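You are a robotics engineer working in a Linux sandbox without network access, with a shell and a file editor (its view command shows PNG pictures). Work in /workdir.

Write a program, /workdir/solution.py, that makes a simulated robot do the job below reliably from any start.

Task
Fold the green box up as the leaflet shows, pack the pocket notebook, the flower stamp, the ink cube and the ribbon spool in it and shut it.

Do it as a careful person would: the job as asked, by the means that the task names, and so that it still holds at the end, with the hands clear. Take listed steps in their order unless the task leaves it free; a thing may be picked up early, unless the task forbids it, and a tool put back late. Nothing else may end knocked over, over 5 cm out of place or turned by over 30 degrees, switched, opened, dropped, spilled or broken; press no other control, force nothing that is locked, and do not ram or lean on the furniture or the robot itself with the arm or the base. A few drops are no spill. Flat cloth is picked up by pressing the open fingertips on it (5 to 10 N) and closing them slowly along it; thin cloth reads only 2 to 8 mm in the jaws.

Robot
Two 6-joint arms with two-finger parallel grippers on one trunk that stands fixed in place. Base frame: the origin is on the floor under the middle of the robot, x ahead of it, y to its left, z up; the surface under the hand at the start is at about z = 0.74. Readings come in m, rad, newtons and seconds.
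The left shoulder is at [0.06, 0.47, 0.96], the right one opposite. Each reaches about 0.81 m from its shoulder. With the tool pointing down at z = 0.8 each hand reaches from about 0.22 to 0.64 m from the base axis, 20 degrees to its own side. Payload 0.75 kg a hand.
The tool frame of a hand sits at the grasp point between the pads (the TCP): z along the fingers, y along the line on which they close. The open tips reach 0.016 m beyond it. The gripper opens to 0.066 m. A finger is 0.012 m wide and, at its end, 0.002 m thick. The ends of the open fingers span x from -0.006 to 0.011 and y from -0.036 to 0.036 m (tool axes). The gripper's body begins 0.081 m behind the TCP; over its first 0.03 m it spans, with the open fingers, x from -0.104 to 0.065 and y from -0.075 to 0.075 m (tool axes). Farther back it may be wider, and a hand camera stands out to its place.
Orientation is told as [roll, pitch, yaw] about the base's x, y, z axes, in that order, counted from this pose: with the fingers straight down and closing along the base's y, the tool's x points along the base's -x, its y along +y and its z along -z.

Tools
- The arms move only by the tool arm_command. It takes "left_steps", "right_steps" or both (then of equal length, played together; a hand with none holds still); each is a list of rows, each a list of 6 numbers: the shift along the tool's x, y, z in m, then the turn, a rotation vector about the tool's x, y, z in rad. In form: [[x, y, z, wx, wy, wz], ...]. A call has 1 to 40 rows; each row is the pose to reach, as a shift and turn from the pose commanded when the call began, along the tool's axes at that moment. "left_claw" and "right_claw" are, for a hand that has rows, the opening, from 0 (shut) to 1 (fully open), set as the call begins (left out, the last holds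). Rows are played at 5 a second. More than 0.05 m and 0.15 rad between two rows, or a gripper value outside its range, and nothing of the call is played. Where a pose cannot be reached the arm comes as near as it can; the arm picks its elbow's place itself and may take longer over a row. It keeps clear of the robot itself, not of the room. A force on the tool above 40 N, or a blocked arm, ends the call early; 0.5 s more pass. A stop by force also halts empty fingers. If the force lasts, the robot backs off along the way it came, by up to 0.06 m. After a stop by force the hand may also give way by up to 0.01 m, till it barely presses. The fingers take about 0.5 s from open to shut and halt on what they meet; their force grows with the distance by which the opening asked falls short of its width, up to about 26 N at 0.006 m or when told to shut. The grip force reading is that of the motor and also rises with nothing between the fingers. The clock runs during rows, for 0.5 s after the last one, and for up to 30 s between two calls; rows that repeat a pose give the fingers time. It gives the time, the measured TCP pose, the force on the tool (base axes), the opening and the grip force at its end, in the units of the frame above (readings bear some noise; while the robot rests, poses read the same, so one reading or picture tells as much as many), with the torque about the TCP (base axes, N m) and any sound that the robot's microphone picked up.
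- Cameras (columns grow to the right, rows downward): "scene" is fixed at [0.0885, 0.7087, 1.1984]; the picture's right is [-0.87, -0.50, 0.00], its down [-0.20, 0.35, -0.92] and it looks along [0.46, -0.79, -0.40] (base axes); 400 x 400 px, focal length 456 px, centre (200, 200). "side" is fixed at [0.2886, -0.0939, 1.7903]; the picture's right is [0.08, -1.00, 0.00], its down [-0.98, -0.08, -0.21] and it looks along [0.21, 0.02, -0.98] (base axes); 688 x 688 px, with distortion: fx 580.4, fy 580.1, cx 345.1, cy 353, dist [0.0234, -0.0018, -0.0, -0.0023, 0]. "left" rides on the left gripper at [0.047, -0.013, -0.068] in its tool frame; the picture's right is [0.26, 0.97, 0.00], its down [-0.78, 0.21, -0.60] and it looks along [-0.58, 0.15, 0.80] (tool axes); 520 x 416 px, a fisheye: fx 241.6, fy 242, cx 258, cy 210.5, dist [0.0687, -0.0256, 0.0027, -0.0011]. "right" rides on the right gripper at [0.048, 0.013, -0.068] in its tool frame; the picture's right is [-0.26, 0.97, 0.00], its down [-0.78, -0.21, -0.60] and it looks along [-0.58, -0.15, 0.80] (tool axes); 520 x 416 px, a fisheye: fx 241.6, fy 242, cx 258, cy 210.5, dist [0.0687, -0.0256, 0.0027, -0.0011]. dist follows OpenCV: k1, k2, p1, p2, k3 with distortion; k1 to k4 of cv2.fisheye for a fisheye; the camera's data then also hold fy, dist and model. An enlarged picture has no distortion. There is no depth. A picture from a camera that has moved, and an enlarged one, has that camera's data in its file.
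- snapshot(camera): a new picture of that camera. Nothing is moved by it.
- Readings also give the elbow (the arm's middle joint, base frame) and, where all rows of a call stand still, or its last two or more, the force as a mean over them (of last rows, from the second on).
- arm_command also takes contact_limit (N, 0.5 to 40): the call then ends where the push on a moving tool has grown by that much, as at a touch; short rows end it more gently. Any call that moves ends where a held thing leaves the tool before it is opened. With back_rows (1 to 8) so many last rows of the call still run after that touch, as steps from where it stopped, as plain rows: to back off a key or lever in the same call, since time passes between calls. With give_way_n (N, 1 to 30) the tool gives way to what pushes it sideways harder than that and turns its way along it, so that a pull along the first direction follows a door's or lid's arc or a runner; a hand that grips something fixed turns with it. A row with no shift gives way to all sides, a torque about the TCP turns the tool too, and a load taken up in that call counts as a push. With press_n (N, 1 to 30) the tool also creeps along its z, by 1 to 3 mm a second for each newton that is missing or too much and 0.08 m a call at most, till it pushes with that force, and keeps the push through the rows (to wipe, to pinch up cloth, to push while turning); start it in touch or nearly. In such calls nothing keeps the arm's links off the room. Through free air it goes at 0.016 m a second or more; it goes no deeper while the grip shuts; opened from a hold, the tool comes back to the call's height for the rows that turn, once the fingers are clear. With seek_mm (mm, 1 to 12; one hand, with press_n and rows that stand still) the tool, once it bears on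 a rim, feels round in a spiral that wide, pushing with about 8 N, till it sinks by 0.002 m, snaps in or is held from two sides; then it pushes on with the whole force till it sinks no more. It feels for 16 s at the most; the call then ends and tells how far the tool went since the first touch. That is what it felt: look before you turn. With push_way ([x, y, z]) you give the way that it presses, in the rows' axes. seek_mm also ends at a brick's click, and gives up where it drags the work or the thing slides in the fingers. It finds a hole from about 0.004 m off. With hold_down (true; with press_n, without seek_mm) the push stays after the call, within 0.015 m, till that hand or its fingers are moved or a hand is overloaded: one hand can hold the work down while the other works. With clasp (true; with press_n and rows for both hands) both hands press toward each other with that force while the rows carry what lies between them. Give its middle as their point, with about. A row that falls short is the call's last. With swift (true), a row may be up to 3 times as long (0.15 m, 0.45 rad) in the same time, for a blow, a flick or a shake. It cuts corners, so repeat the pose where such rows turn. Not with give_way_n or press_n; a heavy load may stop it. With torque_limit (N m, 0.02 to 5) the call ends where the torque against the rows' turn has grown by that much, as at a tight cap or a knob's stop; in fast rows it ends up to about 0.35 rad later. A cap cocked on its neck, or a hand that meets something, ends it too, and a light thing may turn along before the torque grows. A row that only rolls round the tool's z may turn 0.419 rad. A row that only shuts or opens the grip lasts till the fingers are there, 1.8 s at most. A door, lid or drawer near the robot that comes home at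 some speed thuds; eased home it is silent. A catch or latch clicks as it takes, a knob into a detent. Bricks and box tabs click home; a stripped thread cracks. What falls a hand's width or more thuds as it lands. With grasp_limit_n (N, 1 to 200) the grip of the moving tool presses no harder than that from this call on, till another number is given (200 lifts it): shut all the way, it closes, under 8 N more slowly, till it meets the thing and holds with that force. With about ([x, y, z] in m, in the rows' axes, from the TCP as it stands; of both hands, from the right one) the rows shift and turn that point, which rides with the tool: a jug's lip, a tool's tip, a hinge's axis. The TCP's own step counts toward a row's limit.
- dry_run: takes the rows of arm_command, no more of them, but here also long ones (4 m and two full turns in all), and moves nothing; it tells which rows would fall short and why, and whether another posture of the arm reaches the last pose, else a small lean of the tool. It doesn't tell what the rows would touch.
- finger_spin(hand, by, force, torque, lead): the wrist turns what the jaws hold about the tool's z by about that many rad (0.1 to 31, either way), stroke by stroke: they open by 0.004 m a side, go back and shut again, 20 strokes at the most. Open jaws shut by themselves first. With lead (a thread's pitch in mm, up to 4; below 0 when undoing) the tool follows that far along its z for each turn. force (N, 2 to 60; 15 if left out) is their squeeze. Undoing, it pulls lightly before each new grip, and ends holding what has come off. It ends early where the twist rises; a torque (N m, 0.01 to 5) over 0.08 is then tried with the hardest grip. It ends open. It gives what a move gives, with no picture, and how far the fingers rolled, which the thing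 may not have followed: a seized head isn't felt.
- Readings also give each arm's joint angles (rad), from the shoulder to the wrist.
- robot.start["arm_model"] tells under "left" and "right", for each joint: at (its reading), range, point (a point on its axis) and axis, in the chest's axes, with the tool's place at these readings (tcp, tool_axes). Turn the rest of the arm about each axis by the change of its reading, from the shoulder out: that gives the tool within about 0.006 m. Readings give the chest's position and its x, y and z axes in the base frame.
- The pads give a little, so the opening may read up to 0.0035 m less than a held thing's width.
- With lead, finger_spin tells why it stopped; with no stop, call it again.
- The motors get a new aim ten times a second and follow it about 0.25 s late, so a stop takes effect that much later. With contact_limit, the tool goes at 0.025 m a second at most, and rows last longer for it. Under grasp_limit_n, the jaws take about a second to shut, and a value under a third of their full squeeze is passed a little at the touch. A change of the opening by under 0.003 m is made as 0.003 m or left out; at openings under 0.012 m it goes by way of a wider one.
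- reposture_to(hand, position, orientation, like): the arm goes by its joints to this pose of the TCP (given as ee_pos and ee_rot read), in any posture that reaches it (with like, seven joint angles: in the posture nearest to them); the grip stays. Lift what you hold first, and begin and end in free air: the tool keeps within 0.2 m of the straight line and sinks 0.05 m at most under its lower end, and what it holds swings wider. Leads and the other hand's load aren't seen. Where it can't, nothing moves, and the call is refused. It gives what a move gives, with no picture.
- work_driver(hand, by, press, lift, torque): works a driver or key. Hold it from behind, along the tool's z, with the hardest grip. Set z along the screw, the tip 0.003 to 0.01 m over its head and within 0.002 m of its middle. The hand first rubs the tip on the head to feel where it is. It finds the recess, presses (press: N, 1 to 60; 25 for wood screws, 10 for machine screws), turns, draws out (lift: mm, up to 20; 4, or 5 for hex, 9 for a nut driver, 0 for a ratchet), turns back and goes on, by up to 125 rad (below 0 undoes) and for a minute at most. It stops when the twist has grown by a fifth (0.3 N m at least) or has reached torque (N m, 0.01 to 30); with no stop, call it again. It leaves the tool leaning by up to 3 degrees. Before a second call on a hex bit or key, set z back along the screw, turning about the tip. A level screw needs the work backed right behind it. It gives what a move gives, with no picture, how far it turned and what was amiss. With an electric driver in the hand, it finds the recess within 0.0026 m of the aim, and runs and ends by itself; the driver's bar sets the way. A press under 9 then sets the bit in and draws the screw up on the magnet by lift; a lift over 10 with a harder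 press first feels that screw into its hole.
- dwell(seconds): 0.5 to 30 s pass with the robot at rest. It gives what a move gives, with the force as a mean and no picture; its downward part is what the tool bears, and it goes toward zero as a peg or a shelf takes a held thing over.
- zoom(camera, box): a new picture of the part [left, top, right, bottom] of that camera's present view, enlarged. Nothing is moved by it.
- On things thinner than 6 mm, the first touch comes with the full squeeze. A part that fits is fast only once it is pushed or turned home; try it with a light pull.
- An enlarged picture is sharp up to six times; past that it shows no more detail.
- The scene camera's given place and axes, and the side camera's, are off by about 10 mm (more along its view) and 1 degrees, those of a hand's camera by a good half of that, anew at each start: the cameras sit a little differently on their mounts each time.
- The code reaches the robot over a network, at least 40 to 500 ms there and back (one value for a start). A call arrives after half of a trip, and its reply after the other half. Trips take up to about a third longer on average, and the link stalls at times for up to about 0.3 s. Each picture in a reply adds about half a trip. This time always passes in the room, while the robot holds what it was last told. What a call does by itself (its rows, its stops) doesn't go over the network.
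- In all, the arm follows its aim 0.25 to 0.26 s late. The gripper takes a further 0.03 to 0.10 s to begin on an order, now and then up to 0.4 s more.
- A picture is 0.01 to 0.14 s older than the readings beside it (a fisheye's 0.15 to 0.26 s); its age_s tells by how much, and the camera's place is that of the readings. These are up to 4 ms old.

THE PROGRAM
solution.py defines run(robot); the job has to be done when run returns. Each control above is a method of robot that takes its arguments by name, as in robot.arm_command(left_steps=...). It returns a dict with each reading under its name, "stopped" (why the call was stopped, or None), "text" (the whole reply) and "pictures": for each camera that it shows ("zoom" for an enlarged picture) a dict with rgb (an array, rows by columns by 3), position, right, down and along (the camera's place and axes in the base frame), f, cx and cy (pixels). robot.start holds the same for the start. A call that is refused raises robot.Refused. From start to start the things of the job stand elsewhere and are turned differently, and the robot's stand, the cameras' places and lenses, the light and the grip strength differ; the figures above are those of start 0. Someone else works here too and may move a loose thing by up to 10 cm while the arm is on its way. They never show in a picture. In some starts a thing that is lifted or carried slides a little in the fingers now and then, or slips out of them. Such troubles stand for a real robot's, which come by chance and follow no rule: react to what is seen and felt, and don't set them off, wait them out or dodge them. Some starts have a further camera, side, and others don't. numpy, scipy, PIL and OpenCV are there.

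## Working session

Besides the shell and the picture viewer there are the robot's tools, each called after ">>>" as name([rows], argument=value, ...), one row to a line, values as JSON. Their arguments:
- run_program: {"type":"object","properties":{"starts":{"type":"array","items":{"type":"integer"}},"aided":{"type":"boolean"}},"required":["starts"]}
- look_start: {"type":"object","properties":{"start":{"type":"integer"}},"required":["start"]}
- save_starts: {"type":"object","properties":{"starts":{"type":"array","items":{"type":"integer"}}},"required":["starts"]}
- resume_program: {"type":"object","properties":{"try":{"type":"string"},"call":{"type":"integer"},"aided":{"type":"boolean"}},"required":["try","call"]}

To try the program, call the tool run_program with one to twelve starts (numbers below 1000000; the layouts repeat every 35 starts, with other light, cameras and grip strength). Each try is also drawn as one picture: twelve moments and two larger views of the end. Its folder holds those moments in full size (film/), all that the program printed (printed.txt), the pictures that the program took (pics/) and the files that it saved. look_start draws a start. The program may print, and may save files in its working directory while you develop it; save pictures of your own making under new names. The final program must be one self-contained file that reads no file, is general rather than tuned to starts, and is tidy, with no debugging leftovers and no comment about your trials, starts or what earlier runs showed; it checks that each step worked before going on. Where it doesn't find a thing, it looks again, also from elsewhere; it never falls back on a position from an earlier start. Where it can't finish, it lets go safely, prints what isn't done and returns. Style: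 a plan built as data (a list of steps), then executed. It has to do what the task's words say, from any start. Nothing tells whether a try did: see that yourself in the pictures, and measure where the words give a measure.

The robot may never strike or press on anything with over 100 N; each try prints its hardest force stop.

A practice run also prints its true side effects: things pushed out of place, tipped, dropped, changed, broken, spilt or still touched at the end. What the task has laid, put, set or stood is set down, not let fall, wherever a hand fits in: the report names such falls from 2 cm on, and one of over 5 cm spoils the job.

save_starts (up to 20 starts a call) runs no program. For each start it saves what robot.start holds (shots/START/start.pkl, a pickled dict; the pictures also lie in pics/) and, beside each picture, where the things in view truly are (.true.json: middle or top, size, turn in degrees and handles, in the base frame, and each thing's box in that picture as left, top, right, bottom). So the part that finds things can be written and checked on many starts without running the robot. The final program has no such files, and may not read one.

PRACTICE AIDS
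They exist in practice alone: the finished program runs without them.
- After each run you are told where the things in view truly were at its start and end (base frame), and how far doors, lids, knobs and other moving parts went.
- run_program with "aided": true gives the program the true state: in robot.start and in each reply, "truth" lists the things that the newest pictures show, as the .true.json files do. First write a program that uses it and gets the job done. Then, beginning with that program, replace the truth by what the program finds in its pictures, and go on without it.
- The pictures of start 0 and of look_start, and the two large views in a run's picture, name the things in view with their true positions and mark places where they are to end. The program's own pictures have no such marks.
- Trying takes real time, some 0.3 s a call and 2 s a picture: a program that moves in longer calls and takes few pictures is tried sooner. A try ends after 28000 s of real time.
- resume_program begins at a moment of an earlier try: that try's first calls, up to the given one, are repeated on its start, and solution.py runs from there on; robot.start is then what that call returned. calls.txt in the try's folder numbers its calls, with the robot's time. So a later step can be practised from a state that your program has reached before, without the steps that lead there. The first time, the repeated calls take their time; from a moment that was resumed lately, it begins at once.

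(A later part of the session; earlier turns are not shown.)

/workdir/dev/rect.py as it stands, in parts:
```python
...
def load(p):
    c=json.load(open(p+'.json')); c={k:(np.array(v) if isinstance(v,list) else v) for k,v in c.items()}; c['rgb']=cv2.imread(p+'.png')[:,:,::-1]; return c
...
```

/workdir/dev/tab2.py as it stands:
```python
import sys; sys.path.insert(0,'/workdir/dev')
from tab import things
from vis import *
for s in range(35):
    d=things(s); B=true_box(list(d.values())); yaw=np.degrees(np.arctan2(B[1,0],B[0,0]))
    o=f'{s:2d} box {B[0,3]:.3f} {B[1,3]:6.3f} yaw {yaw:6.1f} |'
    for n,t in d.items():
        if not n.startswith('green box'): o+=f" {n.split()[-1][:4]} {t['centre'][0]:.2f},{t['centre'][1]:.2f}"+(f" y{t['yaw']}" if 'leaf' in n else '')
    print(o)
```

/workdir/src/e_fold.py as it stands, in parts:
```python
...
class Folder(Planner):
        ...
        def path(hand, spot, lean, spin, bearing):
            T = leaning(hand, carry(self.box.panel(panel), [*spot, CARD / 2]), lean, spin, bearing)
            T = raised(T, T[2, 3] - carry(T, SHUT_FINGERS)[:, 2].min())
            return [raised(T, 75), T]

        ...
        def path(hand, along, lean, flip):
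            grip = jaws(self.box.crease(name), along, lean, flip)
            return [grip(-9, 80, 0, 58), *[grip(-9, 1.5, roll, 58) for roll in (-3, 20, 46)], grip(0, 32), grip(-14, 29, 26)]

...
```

```bash
cd /workdir; cat dev/vis.py dev/fing.py dev/cal2.py dev/cal4.py dev/cal1.py; python3 dev/tab2.py
```

```text
import numpy as np, cv2
from lib import *
from scipy.ndimage import map_coordinates
HALF=[(0,-180),(30,-180),(32,-182.8),(63,-182.8),(65,-180),(80.7,-180),(83.5,-135.2),(83.5,-128.6),(88,-128.6),(88,-90),(86.5,-81.6),(86.5,-78.3),(89.8,-78.3),(89.8,-137.8),(121.3,-137.8),(131.8,-118),(131.8,-78.3),(133.5,-78.3),(133.5,78.3),(131.8,78.3),(131.8,113),(121.3,132.5),(89.8,132.5),(89.8,78.3),(86.5,78.3),(86.5,128.6),(82.1,128.6),(82.1,135),(89.5,136.7),(97.3,141.5),(105.4,150.2),(113.5,163),(121.3,178),(121.3,260),(82.6,275.3),(82.6,281.7),(77,281.7),(65.7,320.5),(0,320.5)]
OUT=np.array(HALF[1:-1]+[(-x,y) for x,y in HALF[-2:0:-1]])/1e3
def cam_pose(c): return pose(c['position'],Rot.from_matrix(np.stack([c['right'],c['down'],c['along']],1)).as_matrix())
def project(c,P,T=None):
    T=cam_pose(c) if T is None else T
    d=(P-T[:3,3])@T[:3,:3]; m=c.get('model'); k=c.get('dist')
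    if m=='fisheye':
        r=np.hypot(d[...,0],d[...,1])+1e-12; t=np.minimum(np.arctan2(r,d[...,2]),1.5); t2=t*t
        s=t*(1+t2*(k[0]+t2*(k[1]+t2*(k[2]+t2*k[3]))))/r; x,y=d[...,0]*s,d[...,1]*s
    else:
        z=np.maximum(d[...,2],1e-3); x,y=d[...,0]/z,d[...,1]/z
        if k is not None:
            r2=np.minimum(x*x+y*y,2); g=1+r2*(k[0]+r2*(k[1]+r2*k[4]))
            x,y=x*g+2*k[2]*x*y+k[3]*(r2+2*x*x),y*g+k[2]*(r2+2*y*y)+2*k[3]*x*y
    return np.stack([c['cx']+c['f']*x-.5,c['cy']+c.get('fy',c['f'])*y-.5],-1)
def edge_points(poly,step=0.005,minlen=0.008):
    P=[];N=[]
    for a,b in zip(poly,np.roll(poly,-1,0)):
        L=np.linalg.norm(b-a)
        if L<minlen: continue
        n=max(1,int((L-0.004)/step)); t=(b-a)/L
        for s in (np.arange(n)+.5)/n*(L-0.004)+0.002: P.append(a+s*t); N.append([t[1],-t[0]])
    return np.array(P),np.array(N)
EP,EN=edge_points(OUT)
keep=~((np.abs(np.abs(EP[:,0])-0.088)<0.003)&(np.abs(EP[:,1])<0.129)); EP,EN=EP[keep],EN[keep]
EP=np.c_[EP,np.full(len(EP),0.0)]; EN=np.c_[EN,np.zeros(len(EN))]
def feats(c):
    if 'green' not in c:
        im=c['rgb'].astype(np.float32); s=im.sum(-1)
        bright=s>np.percentile(s,60); k=np.median(im[...,1][bright]/(im[...,0][bright]+1))
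        k=np.clip(k,0.8,1.2)
        g=im[...,1]-k*im[...,0]; c['green']=cv2.GaussianBlur(g,(0,0),0.6); c['lum']=cv2.GaussianBlur(s/3,(0,0),0.6)
        c['mask']=cv2.GaussianBlur(g/(s/3+20),(0,0),1.0)>0.2
    return c
def samp(im,uv): return map_coordinates(im,[uv[...,1],uv[...,0]],order=1,mode='nearest')
def measure(c,T,P,N,rng):
    feats(c); uv=project(c,P,T); tan=project(c,P+1e-3*np.cross([0,0,1],N),T)-uv; n=np.stack([tan[:,1],-tan[:,0]],1); n/=np.linalg.norm(n,axis=1,keepdims=True)+1e-12
    n*=np.sign(((project(c,P+1e-3*N,T)-uv)*n).sum(1))[:,None]
    s=np.arange(-rng-4,rng+4.01,0.5); q=uv[:,None]+s[None,:,None]*n[:,None]
    g=samp(c['green'],q); l=samp(c['lum'],q); m=samp(c['mask'].astype(np.float32),q)
    k=6; ins,out=g[:,:-2*k-4],g[:,2*k+4:]; mid=s[k+2:-k-2]
    H,W=c['green'].shape
    valid=(m[:,2:-2*k-2]>0.9)&(m[:,2*k+2:-2]<0.1)&(l[:,2*k+4:]>1.15*l[:,:-2*k-4])
    drop=g[:,k:-k-4]-g[:,k+4:-k]
    score=np.where(valid,drop*(1-0.5*np.abs(mid)/rng),-1); j=score.argmax(1); i=np.arange(len(P)); ok=score[i,j]>3
    w=g[i[:,None],j[:,None]+np.arange(2*k+5)]; hi,lo=w[:,1:4].mean(1),w[:,-4:-1].mean(1)
    frac=np.clip((w[:,4:-4]-lo[:,None])/(hi-lo+1e-6)[:,None],-.2,1.2)
    off=mid[j]+(frac.sum(1)-frac.shape[1]/2)*0.5
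    tgt=uv+off[:,None]*n; ok&=(tgt[:,0]>4)&(tgt[:,0]<W-5)&(tgt[:,1]>4)&(tgt[:,1]<H-5)
    return ok,tgt,n
def nudge(T,x): return T@pose(x[:3],rv(x[3:]))
def fit_cam(c,B,T=None,ranges=(30,30,20,12,6,3,3)):
    T=cam_pose(c) if T is None else T; P=EP@B[:3,:3].T+B[:3,3]; N=EN@B[:3,:3].T
    for rng in ranges:
        ok,tgt,n=measure(c,T,P,N,rng); x=np.zeros(6)
        f=lambda x:((project(c,P[ok],nudge(T,x))-tgt[ok])*n[ok]).sum(1)
        for it in range(5):
            r=f(x); J=np.stack([(f(x+1e-5*e)-r)/1e-5 for e in np.eye(6)],1); sg=max(rng/4/(1+it*.5),0.5); w=1/(1+(r/sg)**2)
            Hs=J.T@(J*w[:,None]); x-=np.linalg.solve(Hs+np.diag([1/0.01**2]*3+[1/0.05**2]*3)*sg**2*(rng>5),J.T@(w*r))
        T=nudge(T,x); r=f(x)
    inl=np.abs(r)<1
    return T,dict(n=int(inl.sum()),tot=int(ok.sum()),rms=float(np.sqrt((r[inl]**2).mean())),H=Hs,P=P[ok][inl],tgt=tgt[ok][inl],nrm=n[ok][inl],idx=np.nonzero(ok)[0][inl],r=r[inl])
def draw(c,T,B,scale=1):
    im=np.ascontiguousarray(c['rgb'][:,:,::-1]); im=cv2.resize(im,None,fx=scale,fy=scale,interpolation=cv2.INTER_CUBIC)
    for u,v in (project(c,EP@B[:3,:3].T+B[:3,3],T)+.5)*scale-.5:
        if abs(u)<5e3 and abs(v)<5e3: cv2.circle(im,(int(round(u)),int(round(v))),1,(0,0,255),-1)
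    return im
def true_box(ts):
    d={t['name']:t for t in ts}; ref={'green box':(0,0),'green box lid':(0,205.3),'green box lid flap':(0,300.9),'green box inner wall':(0,-158.6),'green box wall top':(0,-132),'green box front wall':(0,-105.2),'green box back wall':(0,105.2),'green box left side':(-110.1,0),'green box right side':(110.1,0),'green box left front ear':(-110,-107.4),'green box right front ear':(110,-107.4),'green box left back ear':(-110,104.6),'green box right back ear':(110,104.6),'green box left lid wing':(-100,208.4),'green box right lid wing':(100,208.4)}
    A=np.array([ref[k] for k in ref if k in d])/1e3; Bp=np.array([d[k]['centre'][:2] for k in ref if k in d])
    a=A-A.mean(0); b=Bp-Bp.mean(0); yaw=np.arctan2((a[:,0]*b[:,1]-a[:,1]*b[:,0]).sum(),(a*b).sum())
    return pose([*(Bp.mean(0)-Rz(yaw)[:2,:2]@A.mean(0)),0.7429],Rz(yaw))
import sys; sys.path.insert(0,'/workdir/dev')
from vis import *
from scipy.optimize import least_squares
# x0,x1,t,a,b,c,d,gap
FP=np.array([-0.00125,0.00832,0.00268,0.34985,0.09504,0.21472,0.39806,0.0])
def finger_points(fp,w):
    x0,x1,t,a,b,c,d,gap=fp; P=[];D=[]; zt=0.016
    for s in (-1,1):
        y=w/2+gap
        for u in np.linspace(.25,.75,5): P.append([x0+u*(x1-x0),s*y,zt]); D.append([s,0,0])
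        for L in np.linspace(.002,.05,16): P.append([x0-a*L,s*(y+b*L),zt-L]); D.append([s*a,-b,s])
        for L in np.linspace(.002,.03,12): P.append([x1+c*L,s*(y+t+d*L),zt-L]); D.append([s*c,d,-s])
    return np.array(P),np.array(D,float)
def fmeasure(c,M,fp,w,rng):
    P,D=finger_points(fp,w); uv=project(c,P,M); tan=project(c,P+1e-4*D,M)-uv; n=np.stack([-tan[:,1],tan[:,0]],1); n/=np.linalg.norm(n,axis=1,keepdims=True)
    mid=project(c,P,M).reshape(2,-1,2).mean(1).repeat(len(P)//2,0); n*=np.sign(((uv-mid)*n).sum(1))[:,None]
    if 'G' not in c: c['G']=cv2.GaussianBlur(c['rgb'][...,1].astype(np.float32),(0,0),0.7)
    s=np.arange(-rng-4,rng+4.01,0.5); g=samp(c['G'],uv[:,None]+s[None,:,None]*n[:,None]); k=6; mid=s[k+2:-k-2]
    ins,out=g[:,2:-2*k-2],g[:,2*k+2:-2]
    score=np.where((ins<60)&(out>1.4*ins+8),(g[:,k+4:-k]-g[:,k:-k-4])/(out+10),-1); j=score.argmax(1); i=np.arange(len(P)); ok=score[i,j]>0.1
    wv=g[i[:,None],j[:,None]+np.arange(2*k+5)]; hi,lo=wv[:,1:4].mean(1),wv[:,-4:-1].mean(1)
    frac=np.clip((wv[:,4:-4]-lo[:,None])/(hi-lo+1e-6)[:,None],-.2,1.2)
    return ok,uv+(mid[j]+(frac.sum(1)-frac.shape[1]/2)*0.5)[:,None]*n,n
SIG=np.array([.0035]*3+[.008]*3)
def fit_mount(c,M0,fp,w):
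    x=np.zeros(6); P,_=finger_points(fp,w)
    for rng in (30,25,15,8,4,3):
        ok,tgt,n=fmeasure(c,nudge(M0,x),fp,w,rng); sg=max(rng/5,0.5)
        s=least_squares(lambda x:np.r_[((project(c,P[ok],nudge(M0,x))-tgt[ok])*n[ok]).sum(1)/sg,x/SIG*0.7],x,loss='cauchy',x_scale=SIG); x=s.x
    return x,ok,tgt,n,s.fun[:-6]*sg
if __name__=='__main__':
    V=[]
    for s in range(35):
        st=pickle.load(open(f'shots/{s}/start.pkl','rb'))
        for h in HANDS:
            c=st['pictures'][h]; V.append(dict(c=c,M=inv(read_pose(st,h))@cam_pose(c),w=st[h+'_width'],h=h))
    print(V[0]['M'],V[2]['M'],V[1]['M'],V[0]['c']['f'],V[2]['c']['f'],V[2]['c']['dist'])
    fp=FP.copy()
    for rnd in range(3):
        for v in V: v['x'],v['ok'],v['tgt'],v['n'],v['r']=fit_mount(v['c'],v['M'],fp,v['w'])
        print('inliers',[int((np.abs(v['r'])<0.7).sum()) for v in V])
        G=[v for v in V if (np.abs(v['r'])<1.0).sum()>45]
        for it in range(6):
            H=np.diag(1/np.array([.01]*3+[.3]*4+[.0002])**2); g=H@(fp-FP); 
            for v in G:
                f=lambda z:((project(v['c'],finger_points(z[:8],v['w'])[0][v['ok']],nudge(v['M'],z[8:]))-v['tgt'][v['ok']])*v['n'][v['ok']]).sum(1)/0.3
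                z=np.r_[fp,v['x']]; r=f(z); J=np.stack([(f(z+1e-6*e)-r)/1e-6 for e in np.eye(14)],1); w=1/(1+(r/2)**2)
                A=J.T@(J*w[:,None]); b=J.T@(w*r); A[8:,8:]+=np.diag(1/SIG**2); b[8:]+=v['x']/SIG**2
                K=np.linalg.inv(A[8:,8:]); H+=A[:8,:8]-A[:8,8:]@K@A[8:,:8]; g+=b[:8]-A[:8,8:]@K@b[8:]; v['s']=(K,A,b); v['r']=r*.3
            d=-np.linalg.solve(H,g); fp=fp+d
            for v in G: K,A,b=v['s']; v['x']=v['x']-K@(b[8:]+A[8:,:8]@d)
        X=np.array([v['x'] for v in G]); r=np.concatenate([v['r'] for v in G])
        print(len(G),np.array2string(fp,precision=5,separator=','),'med res',np.median(np.abs(r)),'mean',X.mean(0),'sd',X.std(0))
    print(V[0]['x'],V[1]['x'])
    ims=[]
    for v in V[:12]:
        im=np.ascontiguousarray(v['c']['rgb'][:,:,::-1])
        for u,w in project(v['c'],finger_points(fp,v['w'])[0],nudge(v['M'],v['x'])): cv2.circle(im,(int(round(u)),int(round(w))),1,(0,0,255),-1)
        ims.append(im)
    from mont import mont; mont(ims,4,480,'dev/m.png')
import sys; sys.path.insert(0,'/workdir/dev')
from vis import *
from scipy.optimize import least_squares
def chain(h,q):
    g=SG[h]; Z=Rz(g*q[0]); F=Z@Ry(q[1]+q[2]); G=F@Rz(g*q[3]); R=G@Ry(q[4])@Rz(g*q[5])
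    E=SH[h]+L1*(Z@Ry(q[1]+A1))[:,2]; W=E+L2*F[:,2]
    ax=np.array([[0,0,g],Z[:,1],Z[:,1],g*F[:,2],G[:,1],g*R[:,2]]); pt=np.array([SH[h],SH[h],E,W,W,W])
    return ax,pt,E,W,R
def grav(h,q):
    ax,pt,E,W,R=chain(h,q)
    ms=[(0.79,SH[h]+0.68*(E-SH[h]),1),(0.32,E+0.35*(W-E),2),(0.41,E+0.85*(W-E),3),(0.12,W+0.046*R[:,2],4),(0.6,W+0.10*R[:,2]-0.025*R[:,0],5)]
    return np.array([sum(np.cross(p-pt[j],[0,0,-9.81*m])@ax[j] for m,p,k in ms if k>=j) for j in range(6)])
if __name__=='__main__':
  B,res=pickle.load(open(sys.argv[1]+'/fit.pkl','rb'))
  for h in HANDS:
    D=[d for d in res if d['h']==h]
    for d in D: d['g']=grav(h,d['q'])
    def model(x,d,mode):
        dq=x[:6].copy()
        if 'g' in mode: dq+=x[12:18]*d['g']
        if 'b' in mode: dq+=x[18:24]*np.tanh(d['g']/0.03)
        if 's' in mode: dq+=x[24:30]*(d['q']-np.mean([e['q'] for e in D],0))
        T=fk(h,d['q']+dq)@inv(fk(h,d['q']))@d['A']
        if 'B' in mode: T=pose(SH[h]+x[30:33],rv(x[33:36]))@pose(-SH[h],np.eye(3))@T
        return nudge(T@d['M'],x[6:12])
    for mode in ('','g','gb','gbs','gbB','gbsB'):
        def f(x):
            o=[]
            for d in D:
                E=inv(d['T'])@model(x,d,mode); o+=[*E[:3,3]*1e3,*log(E[:3,:3])*200]
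            return np.r_[o,x*3]
        s=least_squares(f,np.zeros(36)); r=s.fun[:-36].reshape(-1,6)
        print(h,mode,'rms',np.round(r.std(0),2)); 
        if mode in('','gb','gbsB'): print('   off',np.round(np.degrees(s.x[:6]),2),'mount',np.round(s.x[6:9]*1e3,1),np.round(np.degrees(s.x[9:12]),2),'g',np.round(np.degrees(s.x[12:18]),2),'b',np.round(np.degrees(s.x[18:24]),2),'s',s.x[24:30],'B',s.x[30:36])
        if mode=='gb': xs=s.x
    for d in D:
        T=d['T']@inv(nudge(d['M'],xs[6:12])); q=ik(h,T,-1); q0=ik(h,d['A'],-1)
        if q is not None: print(np.round(np.degrees(q-q0),2),np.round(d['g'],2),np.round(d['q'],2))
import sys; sys.path.insert(0,'/workdir/dev')
from fing import *
run=sys.argv[1]
B,res=pickle.load(open(run+'/fit.pkl','rb')); st,data=pickle.load(open(run+'/cal.pkl','rb')); out={'B':B}
for h in HANDS:
    D=[d for d in res if d['h']==h]; M0=pose(np.mean([d['M'][:3,3] for d in D],0),Rot.from_matrix([d['M'][:3,:3] for d in D]).mean().as_matrix())
    xs=np.array([fit_mount(r['pictures'][h],M0,FP,0.066)[0] for k,r in data if k==h][:8]); print(xs.std(0)); M=nudge(M0,np.median(xs,0))
    print(h,M0.round(5),np.std([d['M'][:3,3] for d in D],0))
    def f(x):
        o=[]
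        for d in D:
            T=pose(SH[h]+x[6:9],rv([*x[9:11],0]))@pose(-SH[h],np.eye(3))@fk(h,ik(h,d['A'],-1)+x[:6])@pose(x[11:14],np.eye(3))@M
            E=inv(d['T'])@T; o+=list(np.linalg.cholesky(d['info']['H']/d['info']['n']).T@np.r_[E[:3,3],log(E[:3,:3])])
        return np.r_[o,x]
    s=least_squares(f,np.zeros(14)); x=s.x; print(h,np.sqrt((s.fun[:-14]**2).sum()/len(D)),np.degrees(x[:6]),x[6:])
    out[h]=dict(dq=x[:6],base=pose(SH[h]+x[6:9],rv([*x[9:11],0]))@pose(-SH[h],np.eye(3)),tool=pose(x[11:14],np.eye(3)),M=M)
pickle.dump(out,open('dev/cal0.pkl','wb'))
import sys; sys.path.insert(0,'/workdir/dev')
from vis import *; from mont import mont
run=sys.argv[1]
st,data=pickle.load(open(f'{run}/cal.pkl','rb'))
B=true_box(st['truth']+sum([r['truth'] for h,r in data],[])); print(B)
ims=[];res=[]
for h,r in data:
    c=r['pictures'][h]; t=time.time(); T,info=fit_cam(c,B); T0=cam_pose(c)
    s=f"{h} n {info['n']}/{info['tot']} rms {info['rms']:.2f} dp {np.round((T[:3,3]-T0[:3,3])*1e3,1)} dr {np.round(np.degrees(log(T[:3,:3]@T0[:3,:3].T)),1)}"
    if h in HANDS:
        A=read_pose(r,h); M=inv(A)@T0; At=T@inv(M); s+=f" tcp {np.round((At-A)[:3,3]*1e3,1)} tool {np.round(np.degrees(log(A[:3,:3].T@At[:3,:3])),1)}"
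        res.append(dict(h=h,q=qread(r,h),A=A,M=M,T=T,info=info,c={k:v for k,v in c.items() if k not in('rgb','green','lum','mask')},F=r[h+'_force'],tq=r[h+'_wrist_torque']))
    print(s); ims.append(draw(c,T,B))
pickle.dump((B,res),open(f'{run}/fit.pkl','wb'))
mont(ims[:2]+ims[2::3],5,400,'dev/m.png')
 0 box 0.487 -0.109 yaw   -0.8 | note 0.63,0.30 stam 0.43,0.28 cube 0.37,-0.44 spoo 0.56,-0.43
 1 box 0.408 -0.031 yaw   30.6 | note 0.57,0.26 stam 0.51,0.41 cube 0.26,-0.43 spoo 0.28,-0.31
 2 box 0.414 -0.011 yaw -152.9 | note 0.52,0.35 stam 0.31,0.42 cube 0.57,-0.36 spoo 0.34,-0.25
 3 box 0.462 -0.072 yaw   11.6 | note 0.43,0.45 stam 0.41,0.31 cube 0.36,-0.30 spoo 0.52,-0.43
 4 box 0.376  0.078 yaw  -24.7 | note 0.37,0.53 stam 0.27,0.38 cube 0.44,-0.26 spoo 0.52,-0.40
 5 box 0.379 -0.008 yaw    0.3 | note 0.55,0.34 stam 0.40,0.36 cube 0.56,-0.30 spoo 0.67,-0.30
 6 box 0.373  0.016 yaw    7.1 | note 0.55,0.44 stam 0.57,0.28 cube 0.41,-0.25 spoo 0.28,-0.33
 7 box 0.462 -0.037 yaw   -3.6 | note 0.28,0.38 stam 0.30,0.28 cube 0.40,-0.50 spoo 0.44,-0.43
 8 box 0.386 -0.045 yaw   20.5 | note 0.44,0.30 stam 0.52,0.42 cube 0.50,-0.25 spoo 0.41,-0.45
 9 box 0.423 -0.082 yaw   28.5 | note 0.44,0.39 stam 0.48,0.26 cube 0.41,-0.34 spoo 0.32,-0.37
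10 box 0.456  0.056 yaw  169.6 | note 0.28,0.15 stam 0.45,0.36 cube 0.60,-0.30 spoo 0.29,-0.30
11 box 0.361 -0.136 yaw    2.4 | note 0.47,0.22 stam 0.39,0.24 cube 0.45,-0.46 spoo 0.54,-0.39
12 box 0.324  0.016 yaw   27.4 | note 0.33,0.41 stam 0.43,0.27 cube 0.47,-0.25 spoo 0.35,-0.25
13 box 0.363  0.111 yaw   21.7 | note 0.61,0.39 stam 0.46,0.33 cube 0.47,-0.20 spoo 0.46,-0.36
14 box 0.312 -0.069 yaw -174.0 | note 0.44,0.24 stam 0.57,0.36 cube 0.45,-0.39 spoo 0.36,-0.46
15 box 0.481  0.023 yaw  -14.7 | note 0.45,0.42 stam 0.37,0.27 cube 0.45,-0.38 spoo 0.61,-0.30
16 box 0.422 -0.018 yaw  -30.0 | note 0.36,0.28 stam 0.52,0.36 cube 0.47,-0.47 spoo 0.37,-0.32
17 box 0.366  0.009 yaw -156.1 | note 0.38,0.29 stam 0.28,0.30 cube 0.56,-0.36 spoo 0.33,-0.45
18 box 0.416 -0.033 yaw -162.0 | note 0.67,0.28 stam 0.36,0.26 cube 0.28,-0.28 spoo 0.66,-0.44
19 box 0.286 -0.124 yaw    2.3 | note 0.33,0.37 stam 0.43,0.23 cube 0.52,-0.31 spoo 0.42,-0.37
20 box 0.462 -0.135 yaw    8.6 | note 0.45,0.28 stam 0.53,0.38 cube 0.51,-0.42 spoo 0.69,-0.49
21 box 0.364 -0.060 yaw  -16.8 | note 0.43,0.34 stam 0.43,0.46 cube 0.42,-0.31 spoo 0.58,-0.39
22 box 0.337 -0.133 yaw   29.1 | note 0.37,0.32 stam 0.29,0.20 cube 0.26,-0.35 spoo 0.43,-0.37
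23 box 0.460  0.202 yaw  166.2 | note 0.34,0.55 stam 0.26,0.33 cube 0.34,-0.35 spoo 0.34,-0.23
24 box 0.284  0.220 yaw -158.4 | note 0.27,0.48 stam 0.38,0.46 cube 0.28,-0.14 spoo 0.37,-0.24
25 box 0.421  0.032 yaw   17.4 | note 0.58,0.40 stam 0.57,0.23 cube 0.60,-0.47 spoo 0.44,-0.34
26 box 0.435  0.084 yaw  -25.0 | note 0.30,0.48 stam 0.44,0.46 cube 0.43,-0.28 spoo 0.36,-0.24
27 box 0.402 -0.125 yaw  -18.9 | note 0.30,0.14 stam 0.36,0.32 cube 0.40,-0.39 spoo 0.48,-0.40
28 box 0.443 -0.070 yaw   -9.3 | note 0.25,0.38 stam 0.23,0.24 cube 0.23,-0.43 spoo 0.32,-0.37
29 box 0.406 -0.152 yaw   39.1 | note 0.47,0.16 stam 0.40,0.36 cube 0.32,-0.35 spoo 0.40,-0.41
30 box 0.400 -0.056 yaw   42.3 | note 0.30,0.38 stam 0.47,0.30 cube 0.54,-0.38 spoo 0.44,-0.31
31 box 0.421 -0.150 yaw    8.4 | note 0.44,0.25 stam 0.52,0.35 cube 0.33,-0.44 spoo 0.44,-0.40
32 box 0.410  0.154 yaw  -10.8 | note 0.60,0.55 stam 0.69,0.30 cube 0.43,-0.32 spoo 0.43,-0.14
33 box 0.436 -0.004 yaw   24.8 | note 0.53,0.31 stam 0.42,0.42 cube 0.33,-0.41 spoo 0.39,-0.30
34 box 0.331  0.099 yaw -138.1 | note 0.29,0.37 stam 0.42,0.33 cube 0.29,-0.33 spoo 0.56,-0.21 leaf 0.65,0.17 y-76.0
```

```bash
cd /workdir; cat dev/mont.py; ls shots/0 shots/0/pics; python3 - <<'E'
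import pickle,cv2,numpy as np,sys
sys.path.insert(0,'dev')
from mont import mont
ims=[]
for s in (0,2,14,24,30,34):
    st=pickle.load(open(f'shots/{s}/start.pkl','rb'))
    for c in ('side','scene','left','right'):
        im=st['pictures'][c]['rgb'][:,:,::-1]
        h,w=im.shape[:2]; k=330/max(h,w); im=cv2.resize(im,None,fx=k,fy=k,interpolation=cv2.INTER_AREA); o=np.zeros((330,330,3),np.uint8); o[:im.shape[0],:im.shape[1]]=im; ims.append(o)
rows=[np.hstack(ims[i*4:i*4+4]) for i in range(6)]
cv2.imwrite('dev/m.png',np.vstack(rows[:3])); cv2.imwrite('dev/m2.png',np.vstack(rows[3:]))
E
```

```text
import sys,cv2,numpy as np
def mont(files,cols,w,out,labels=None):
    ims=[]
    for i,f in enumerate(files):
        im=cv2.imread(f) if isinstance(f,str) else f
        if im is None: im=np.zeros((100,100,3),np.uint8)
        im=cv2.resize(im,(w,int(w*im.shape[0]/im.shape[1])),interpolation=cv2.INTER_AREA if im.shape[1]>w else cv2.INTER_CUBIC)
        lab=labels[i] if labels else (f.split('/')[-1] if isinstance(f,str) else str(i))
        cv2.putText(im,lab,(3,14),0,0.5,(0,255,255),1)
        ims.append(im)
    h=max(i.shape[0] for i in ims)
    ims=[np.pad(i,((0,h-i.shape[0]),(0,0),(0,0))) for i in ims]
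    while len(ims)%cols: ims.append(np.zeros_like(ims[0]))
    cv2.imwrite(out,np.vstack([np.hstack(ims[i:i+cols]) for i in range(0,len(ims),cols)]))
if __name__=='__main__':
    mont(sys.argv[4:],int(sys.argv[2]),int(sys.argv[3]),sys.argv[1])
shots/0:
pics
start.pkl

shots/0/pics:
000_left.json
000_left.png
000_left.true.json
000_right.json
000_right.png
000_right.true.json
000_scene.json
000_scene.png
000_scene.true.json
000_side.json
000_side.png
000_side.true.json
```

View /workdir/dev/m.png

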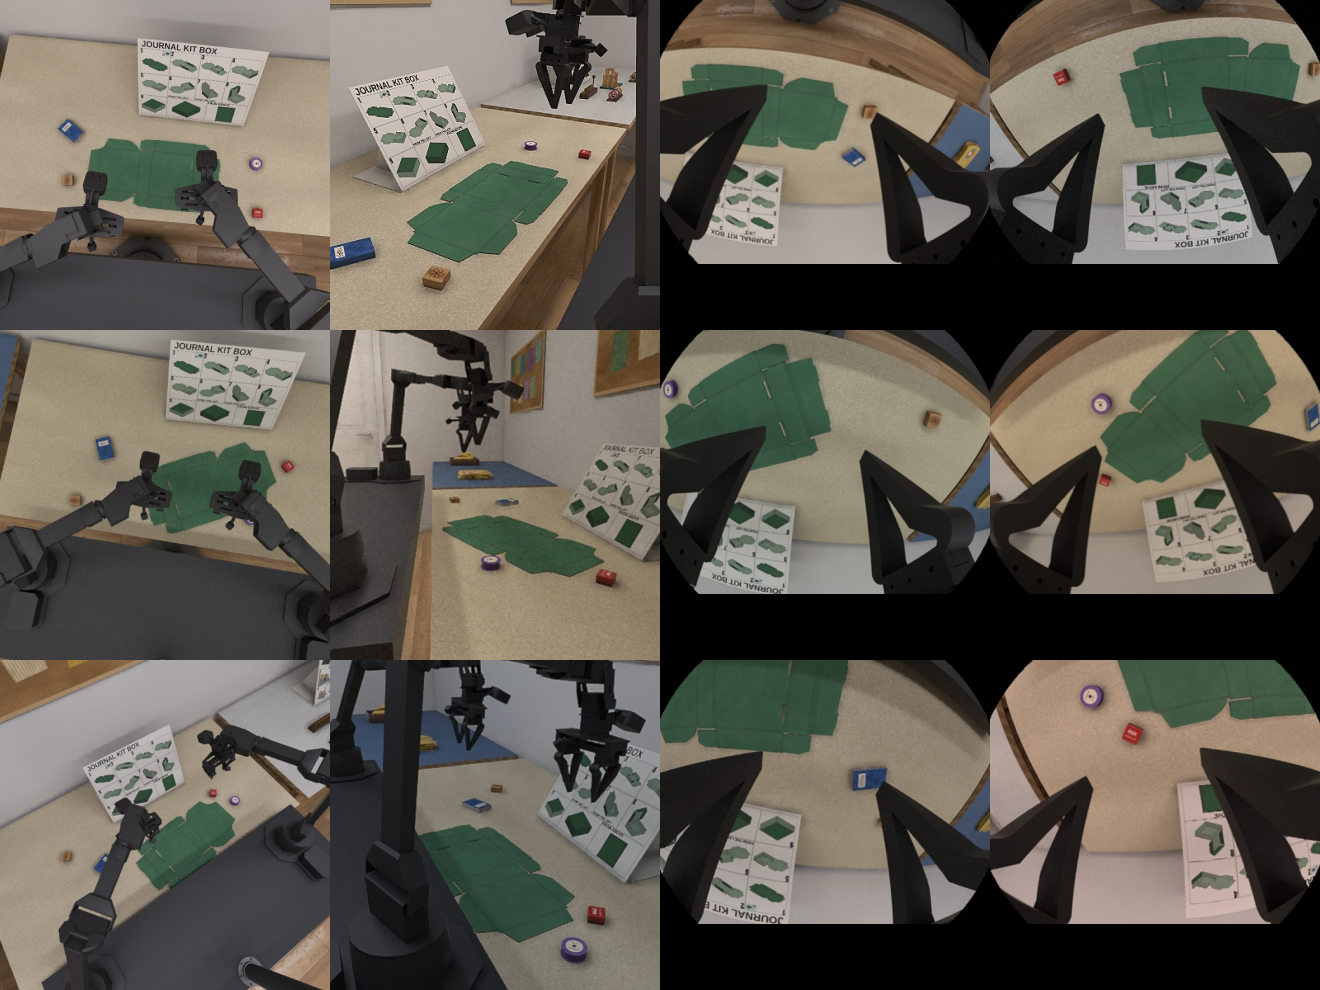

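View /workdir/dev/m2.png

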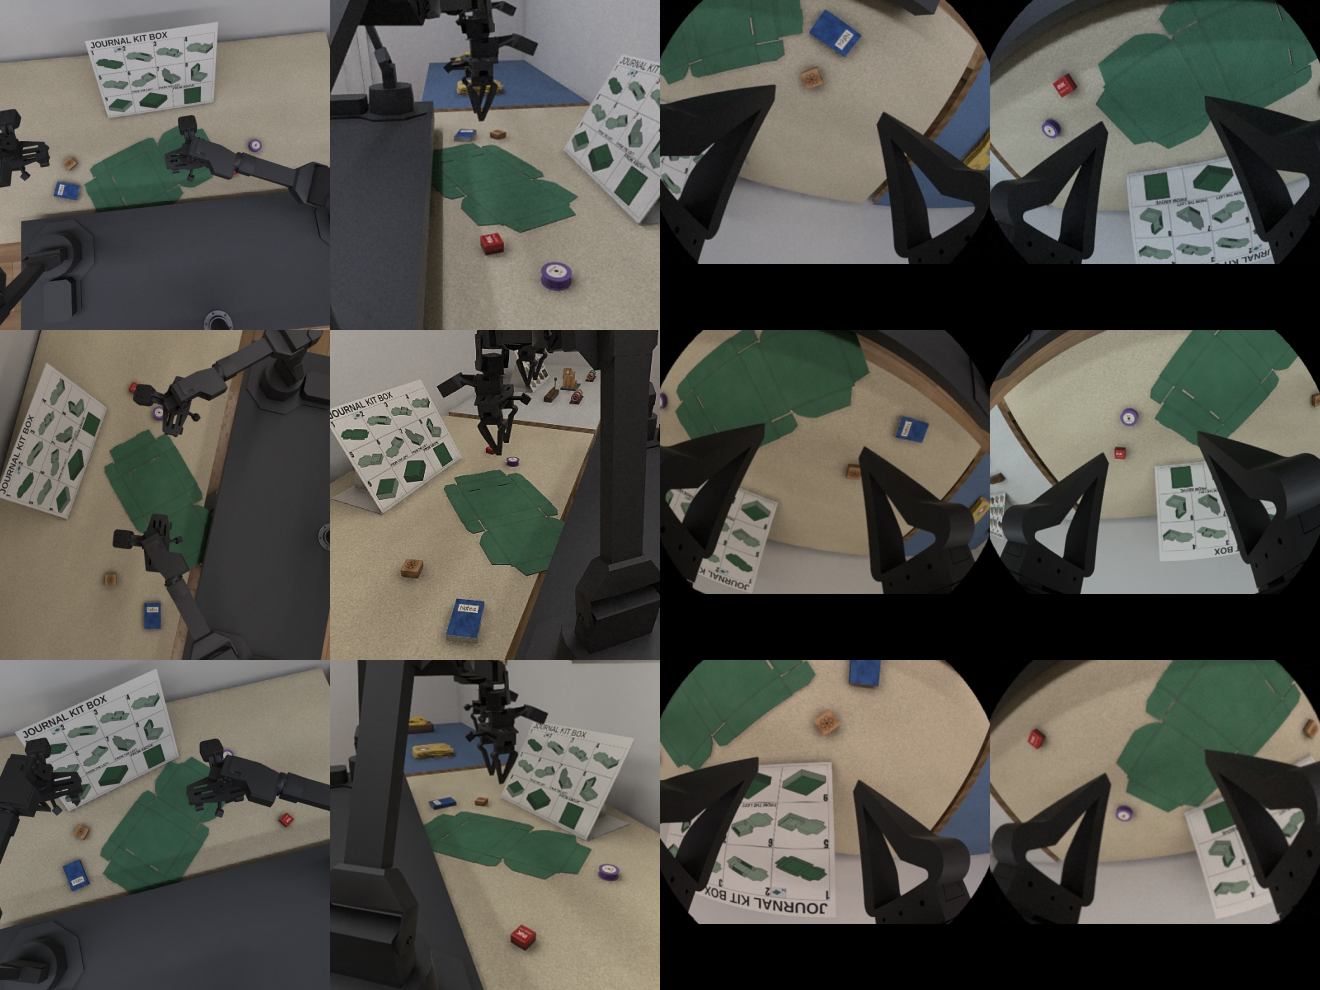

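```bash
cd /workdir; for r in 047 048 049 051 060 068 073 075; do echo $r $(ls runs/${r}_start0/pics | wc -l) $(ls runs/${r}_start0/pics | head -400| grep png | tr '\n' ' ' | cut -c1-600); done; cat runs/073_start0/pics/$(ls runs/073_start0/pics | grep json | tail -1) | cut -c1-900; ls runs/073_start0; du -sh runs
```

```text
047 22 076_zoom.png 099_zoom.png 100_zoom.png 108_zoom.png 109_zoom.png 133_zoom.png 134_zoom.png 142_zoom.png 143_zoom.png 144_zoom.png 145_zoom.png
048 38 144_zoom.png 164_zoom.png 165_zoom.png 173_zoom.png 174_zoom.png 193_zoom.png 194_zoom.png 202_zoom.png 203_zoom.png 222_zoom.png 223_zoom.png 231_zoom.png 232_zoom.png 258_zoom.png 259_zoom.png 267_zoom.png 268_zoom.png 273_zoom.png 274_zoom.png
049 134 275_zoom.png 292_zoom.png 293_zoom.png 306_zoom.png 307_zoom.png 313_zoom.png 314_zoom.png 327_zoom.png 328_zoom.png 329_left.png 330_right.png 332_zoom.png 333_zoom.png 334_left.png 335_right.png 338_zoom.png 339_zoom.png 340_left.png 341_right.png 343_zoom.png 344_zoom.png 345_left.png 346_right.png 348_zoom.png 349_zoom.png 350_left.png 351_right.png 353_zoom.png 354_zoom.png 355_left.png 356_right.png 362_zoom.png 363_zoom.png 364_left.png 365_right.png 367_zoom.png 368_zoom.png 369_left.png 370_right.png 372_zoom.png 373_zoom.png 374_left.png 375_right.png 377_zoom.png 378_zoom.png 379_le
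051 54 316_zoom.png 335_zoom.png 336_zoom.png 337_left.png 338_right.png 342_zoom.png 343_zoom.png 344_left.png 345_right.png 365_zoom.png 366_zoom.png 367_left.png 368_right.png 370_zoom.png 371_zoom.png 372_left.png 373_right.png 375_zoom.png 376_zoom.png 377_left.png 378_right.png 380_zoom.png 381_zoom.png 382_left.png 383_right.png 385_zoom.png 386_zoom.png
060 30 347_right.png 366_zoom.png 378_zoom.png 381_zoom.png 384_zoom.png 385_zoom.png 394_zoom.png 395_zoom.png 396_left.png 397_right.png 400_zoom.png 402_zoom.png 404_zoom.png 406_zoom.png 407_zoom.png
068 76 386_zoom.png 389_zoom.png 390_zoom.png 401_zoom.png 403_zoom.png 405_zoom.png 412_zoom.png 413_zoom.png 434_zoom.png 435_zoom.png 442_zoom.png 443_zoom.png 466_zoom.png 467_zoom.png 475_zoom.png 476_zoom.png 493_zoom.png 494_zoom.png 508_zoom.png 509_zoom.png 516_zoom.png 517_zoom.png 538_zoom.png 539_zoom.png 547_zoom.png 548_zoom.png 569_zoom.png 570_zoom.png 577_zoom.png 578_zoom.png 583_zoom.png 584_zoom.png 590_zoom.png 591_zoom.png 597_zoom.png 598_zoom.png 599_zoom.png 600_zoom.png
073 78 608_zoom.png 628_zoom.png 629_zoom.png 637_zoom.png 638_zoom.png 649_zoom.png 650_zoom.png 656_zoom.png 657_zoom.png 659_zoom.png 660_zoom.png 662_zoom.png 663_zoom.png 665_zoom.png 666_zoom.png 668_zoom.png 669_zoom.png 671_zoom.png 672_zoom.png 678_zoom.png 679_zoom.png 684_zoom.png 685_zoom.png 694_zoom.png 695_zoom.png 700_zoom.png 701_zoom.png 705_zoom.png 706_zoom.png 712_zoom.png 713_zoom.png 716_zoom.png 717_zoom.png 720_zoom.png 721_zoom.png 722_zoom.png 723_zoom.png 724_left.png 725_right.png
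075 38 728_right.png 732_zoom.png 733_zoom.png 741_zoom.png 742_zoom.png 744_zoom.png 745_zoom.png 747_zoom.png 748_zoom.png 752_zoom.png 753_zoom.png 755_zoom.png 756_zoom.png 761_zoom.png 762_zoom.png 765_zoom.png 766_zoom.png 771_zoom.png 772_zoom.png
{"position": [0.3247, -0.5233, 1.1903], "right": [0.4773, 0.8755, 0.0744], "down": [0.5035, -0.3419, 0.7935], "along": [0.7202, -0.3413, -0.6041], "f": 241.6, "cx": 258.0, "cy": 210.5, "fy": 242.0, "dist": [0.0687, -0.0256, 0.0027, -0.0011], "model": "fisheye", "age_s": 0.182}
calls.txt
film
film.png
pics
printed.txt
solution.py
states.pkl
809M	runs
```

```bash
cd /workdir; python3 dev/mont.py dev/m.png 4 400 runs/048_start0/pics/{231,232}_zoom.png runs/051_start0/pics/{342_zoom,343_zoom,344_left,345_right}.png runs/073_start0/pics/{608,628,629,649,650,657}_zoom.png; cat runs/073_start0/pics/628_zoom.json; python3 -c "
import cv2;print(cv2.imread('runs/073_start0/pics/628_zoom.png').shape)"
```

```text
{"position": [0.2886, -0.0939, 1.7903], "right": [0.0827, -0.9966, 0.0], "down": [-0.9751, -0.081, -0.2063], "along": [0.2056, 0.0171, -0.9785], "f": 1364.6, "cx": 384.4, "cy": 279.6, "age_s": 0.051}(688, 688, 3)
```

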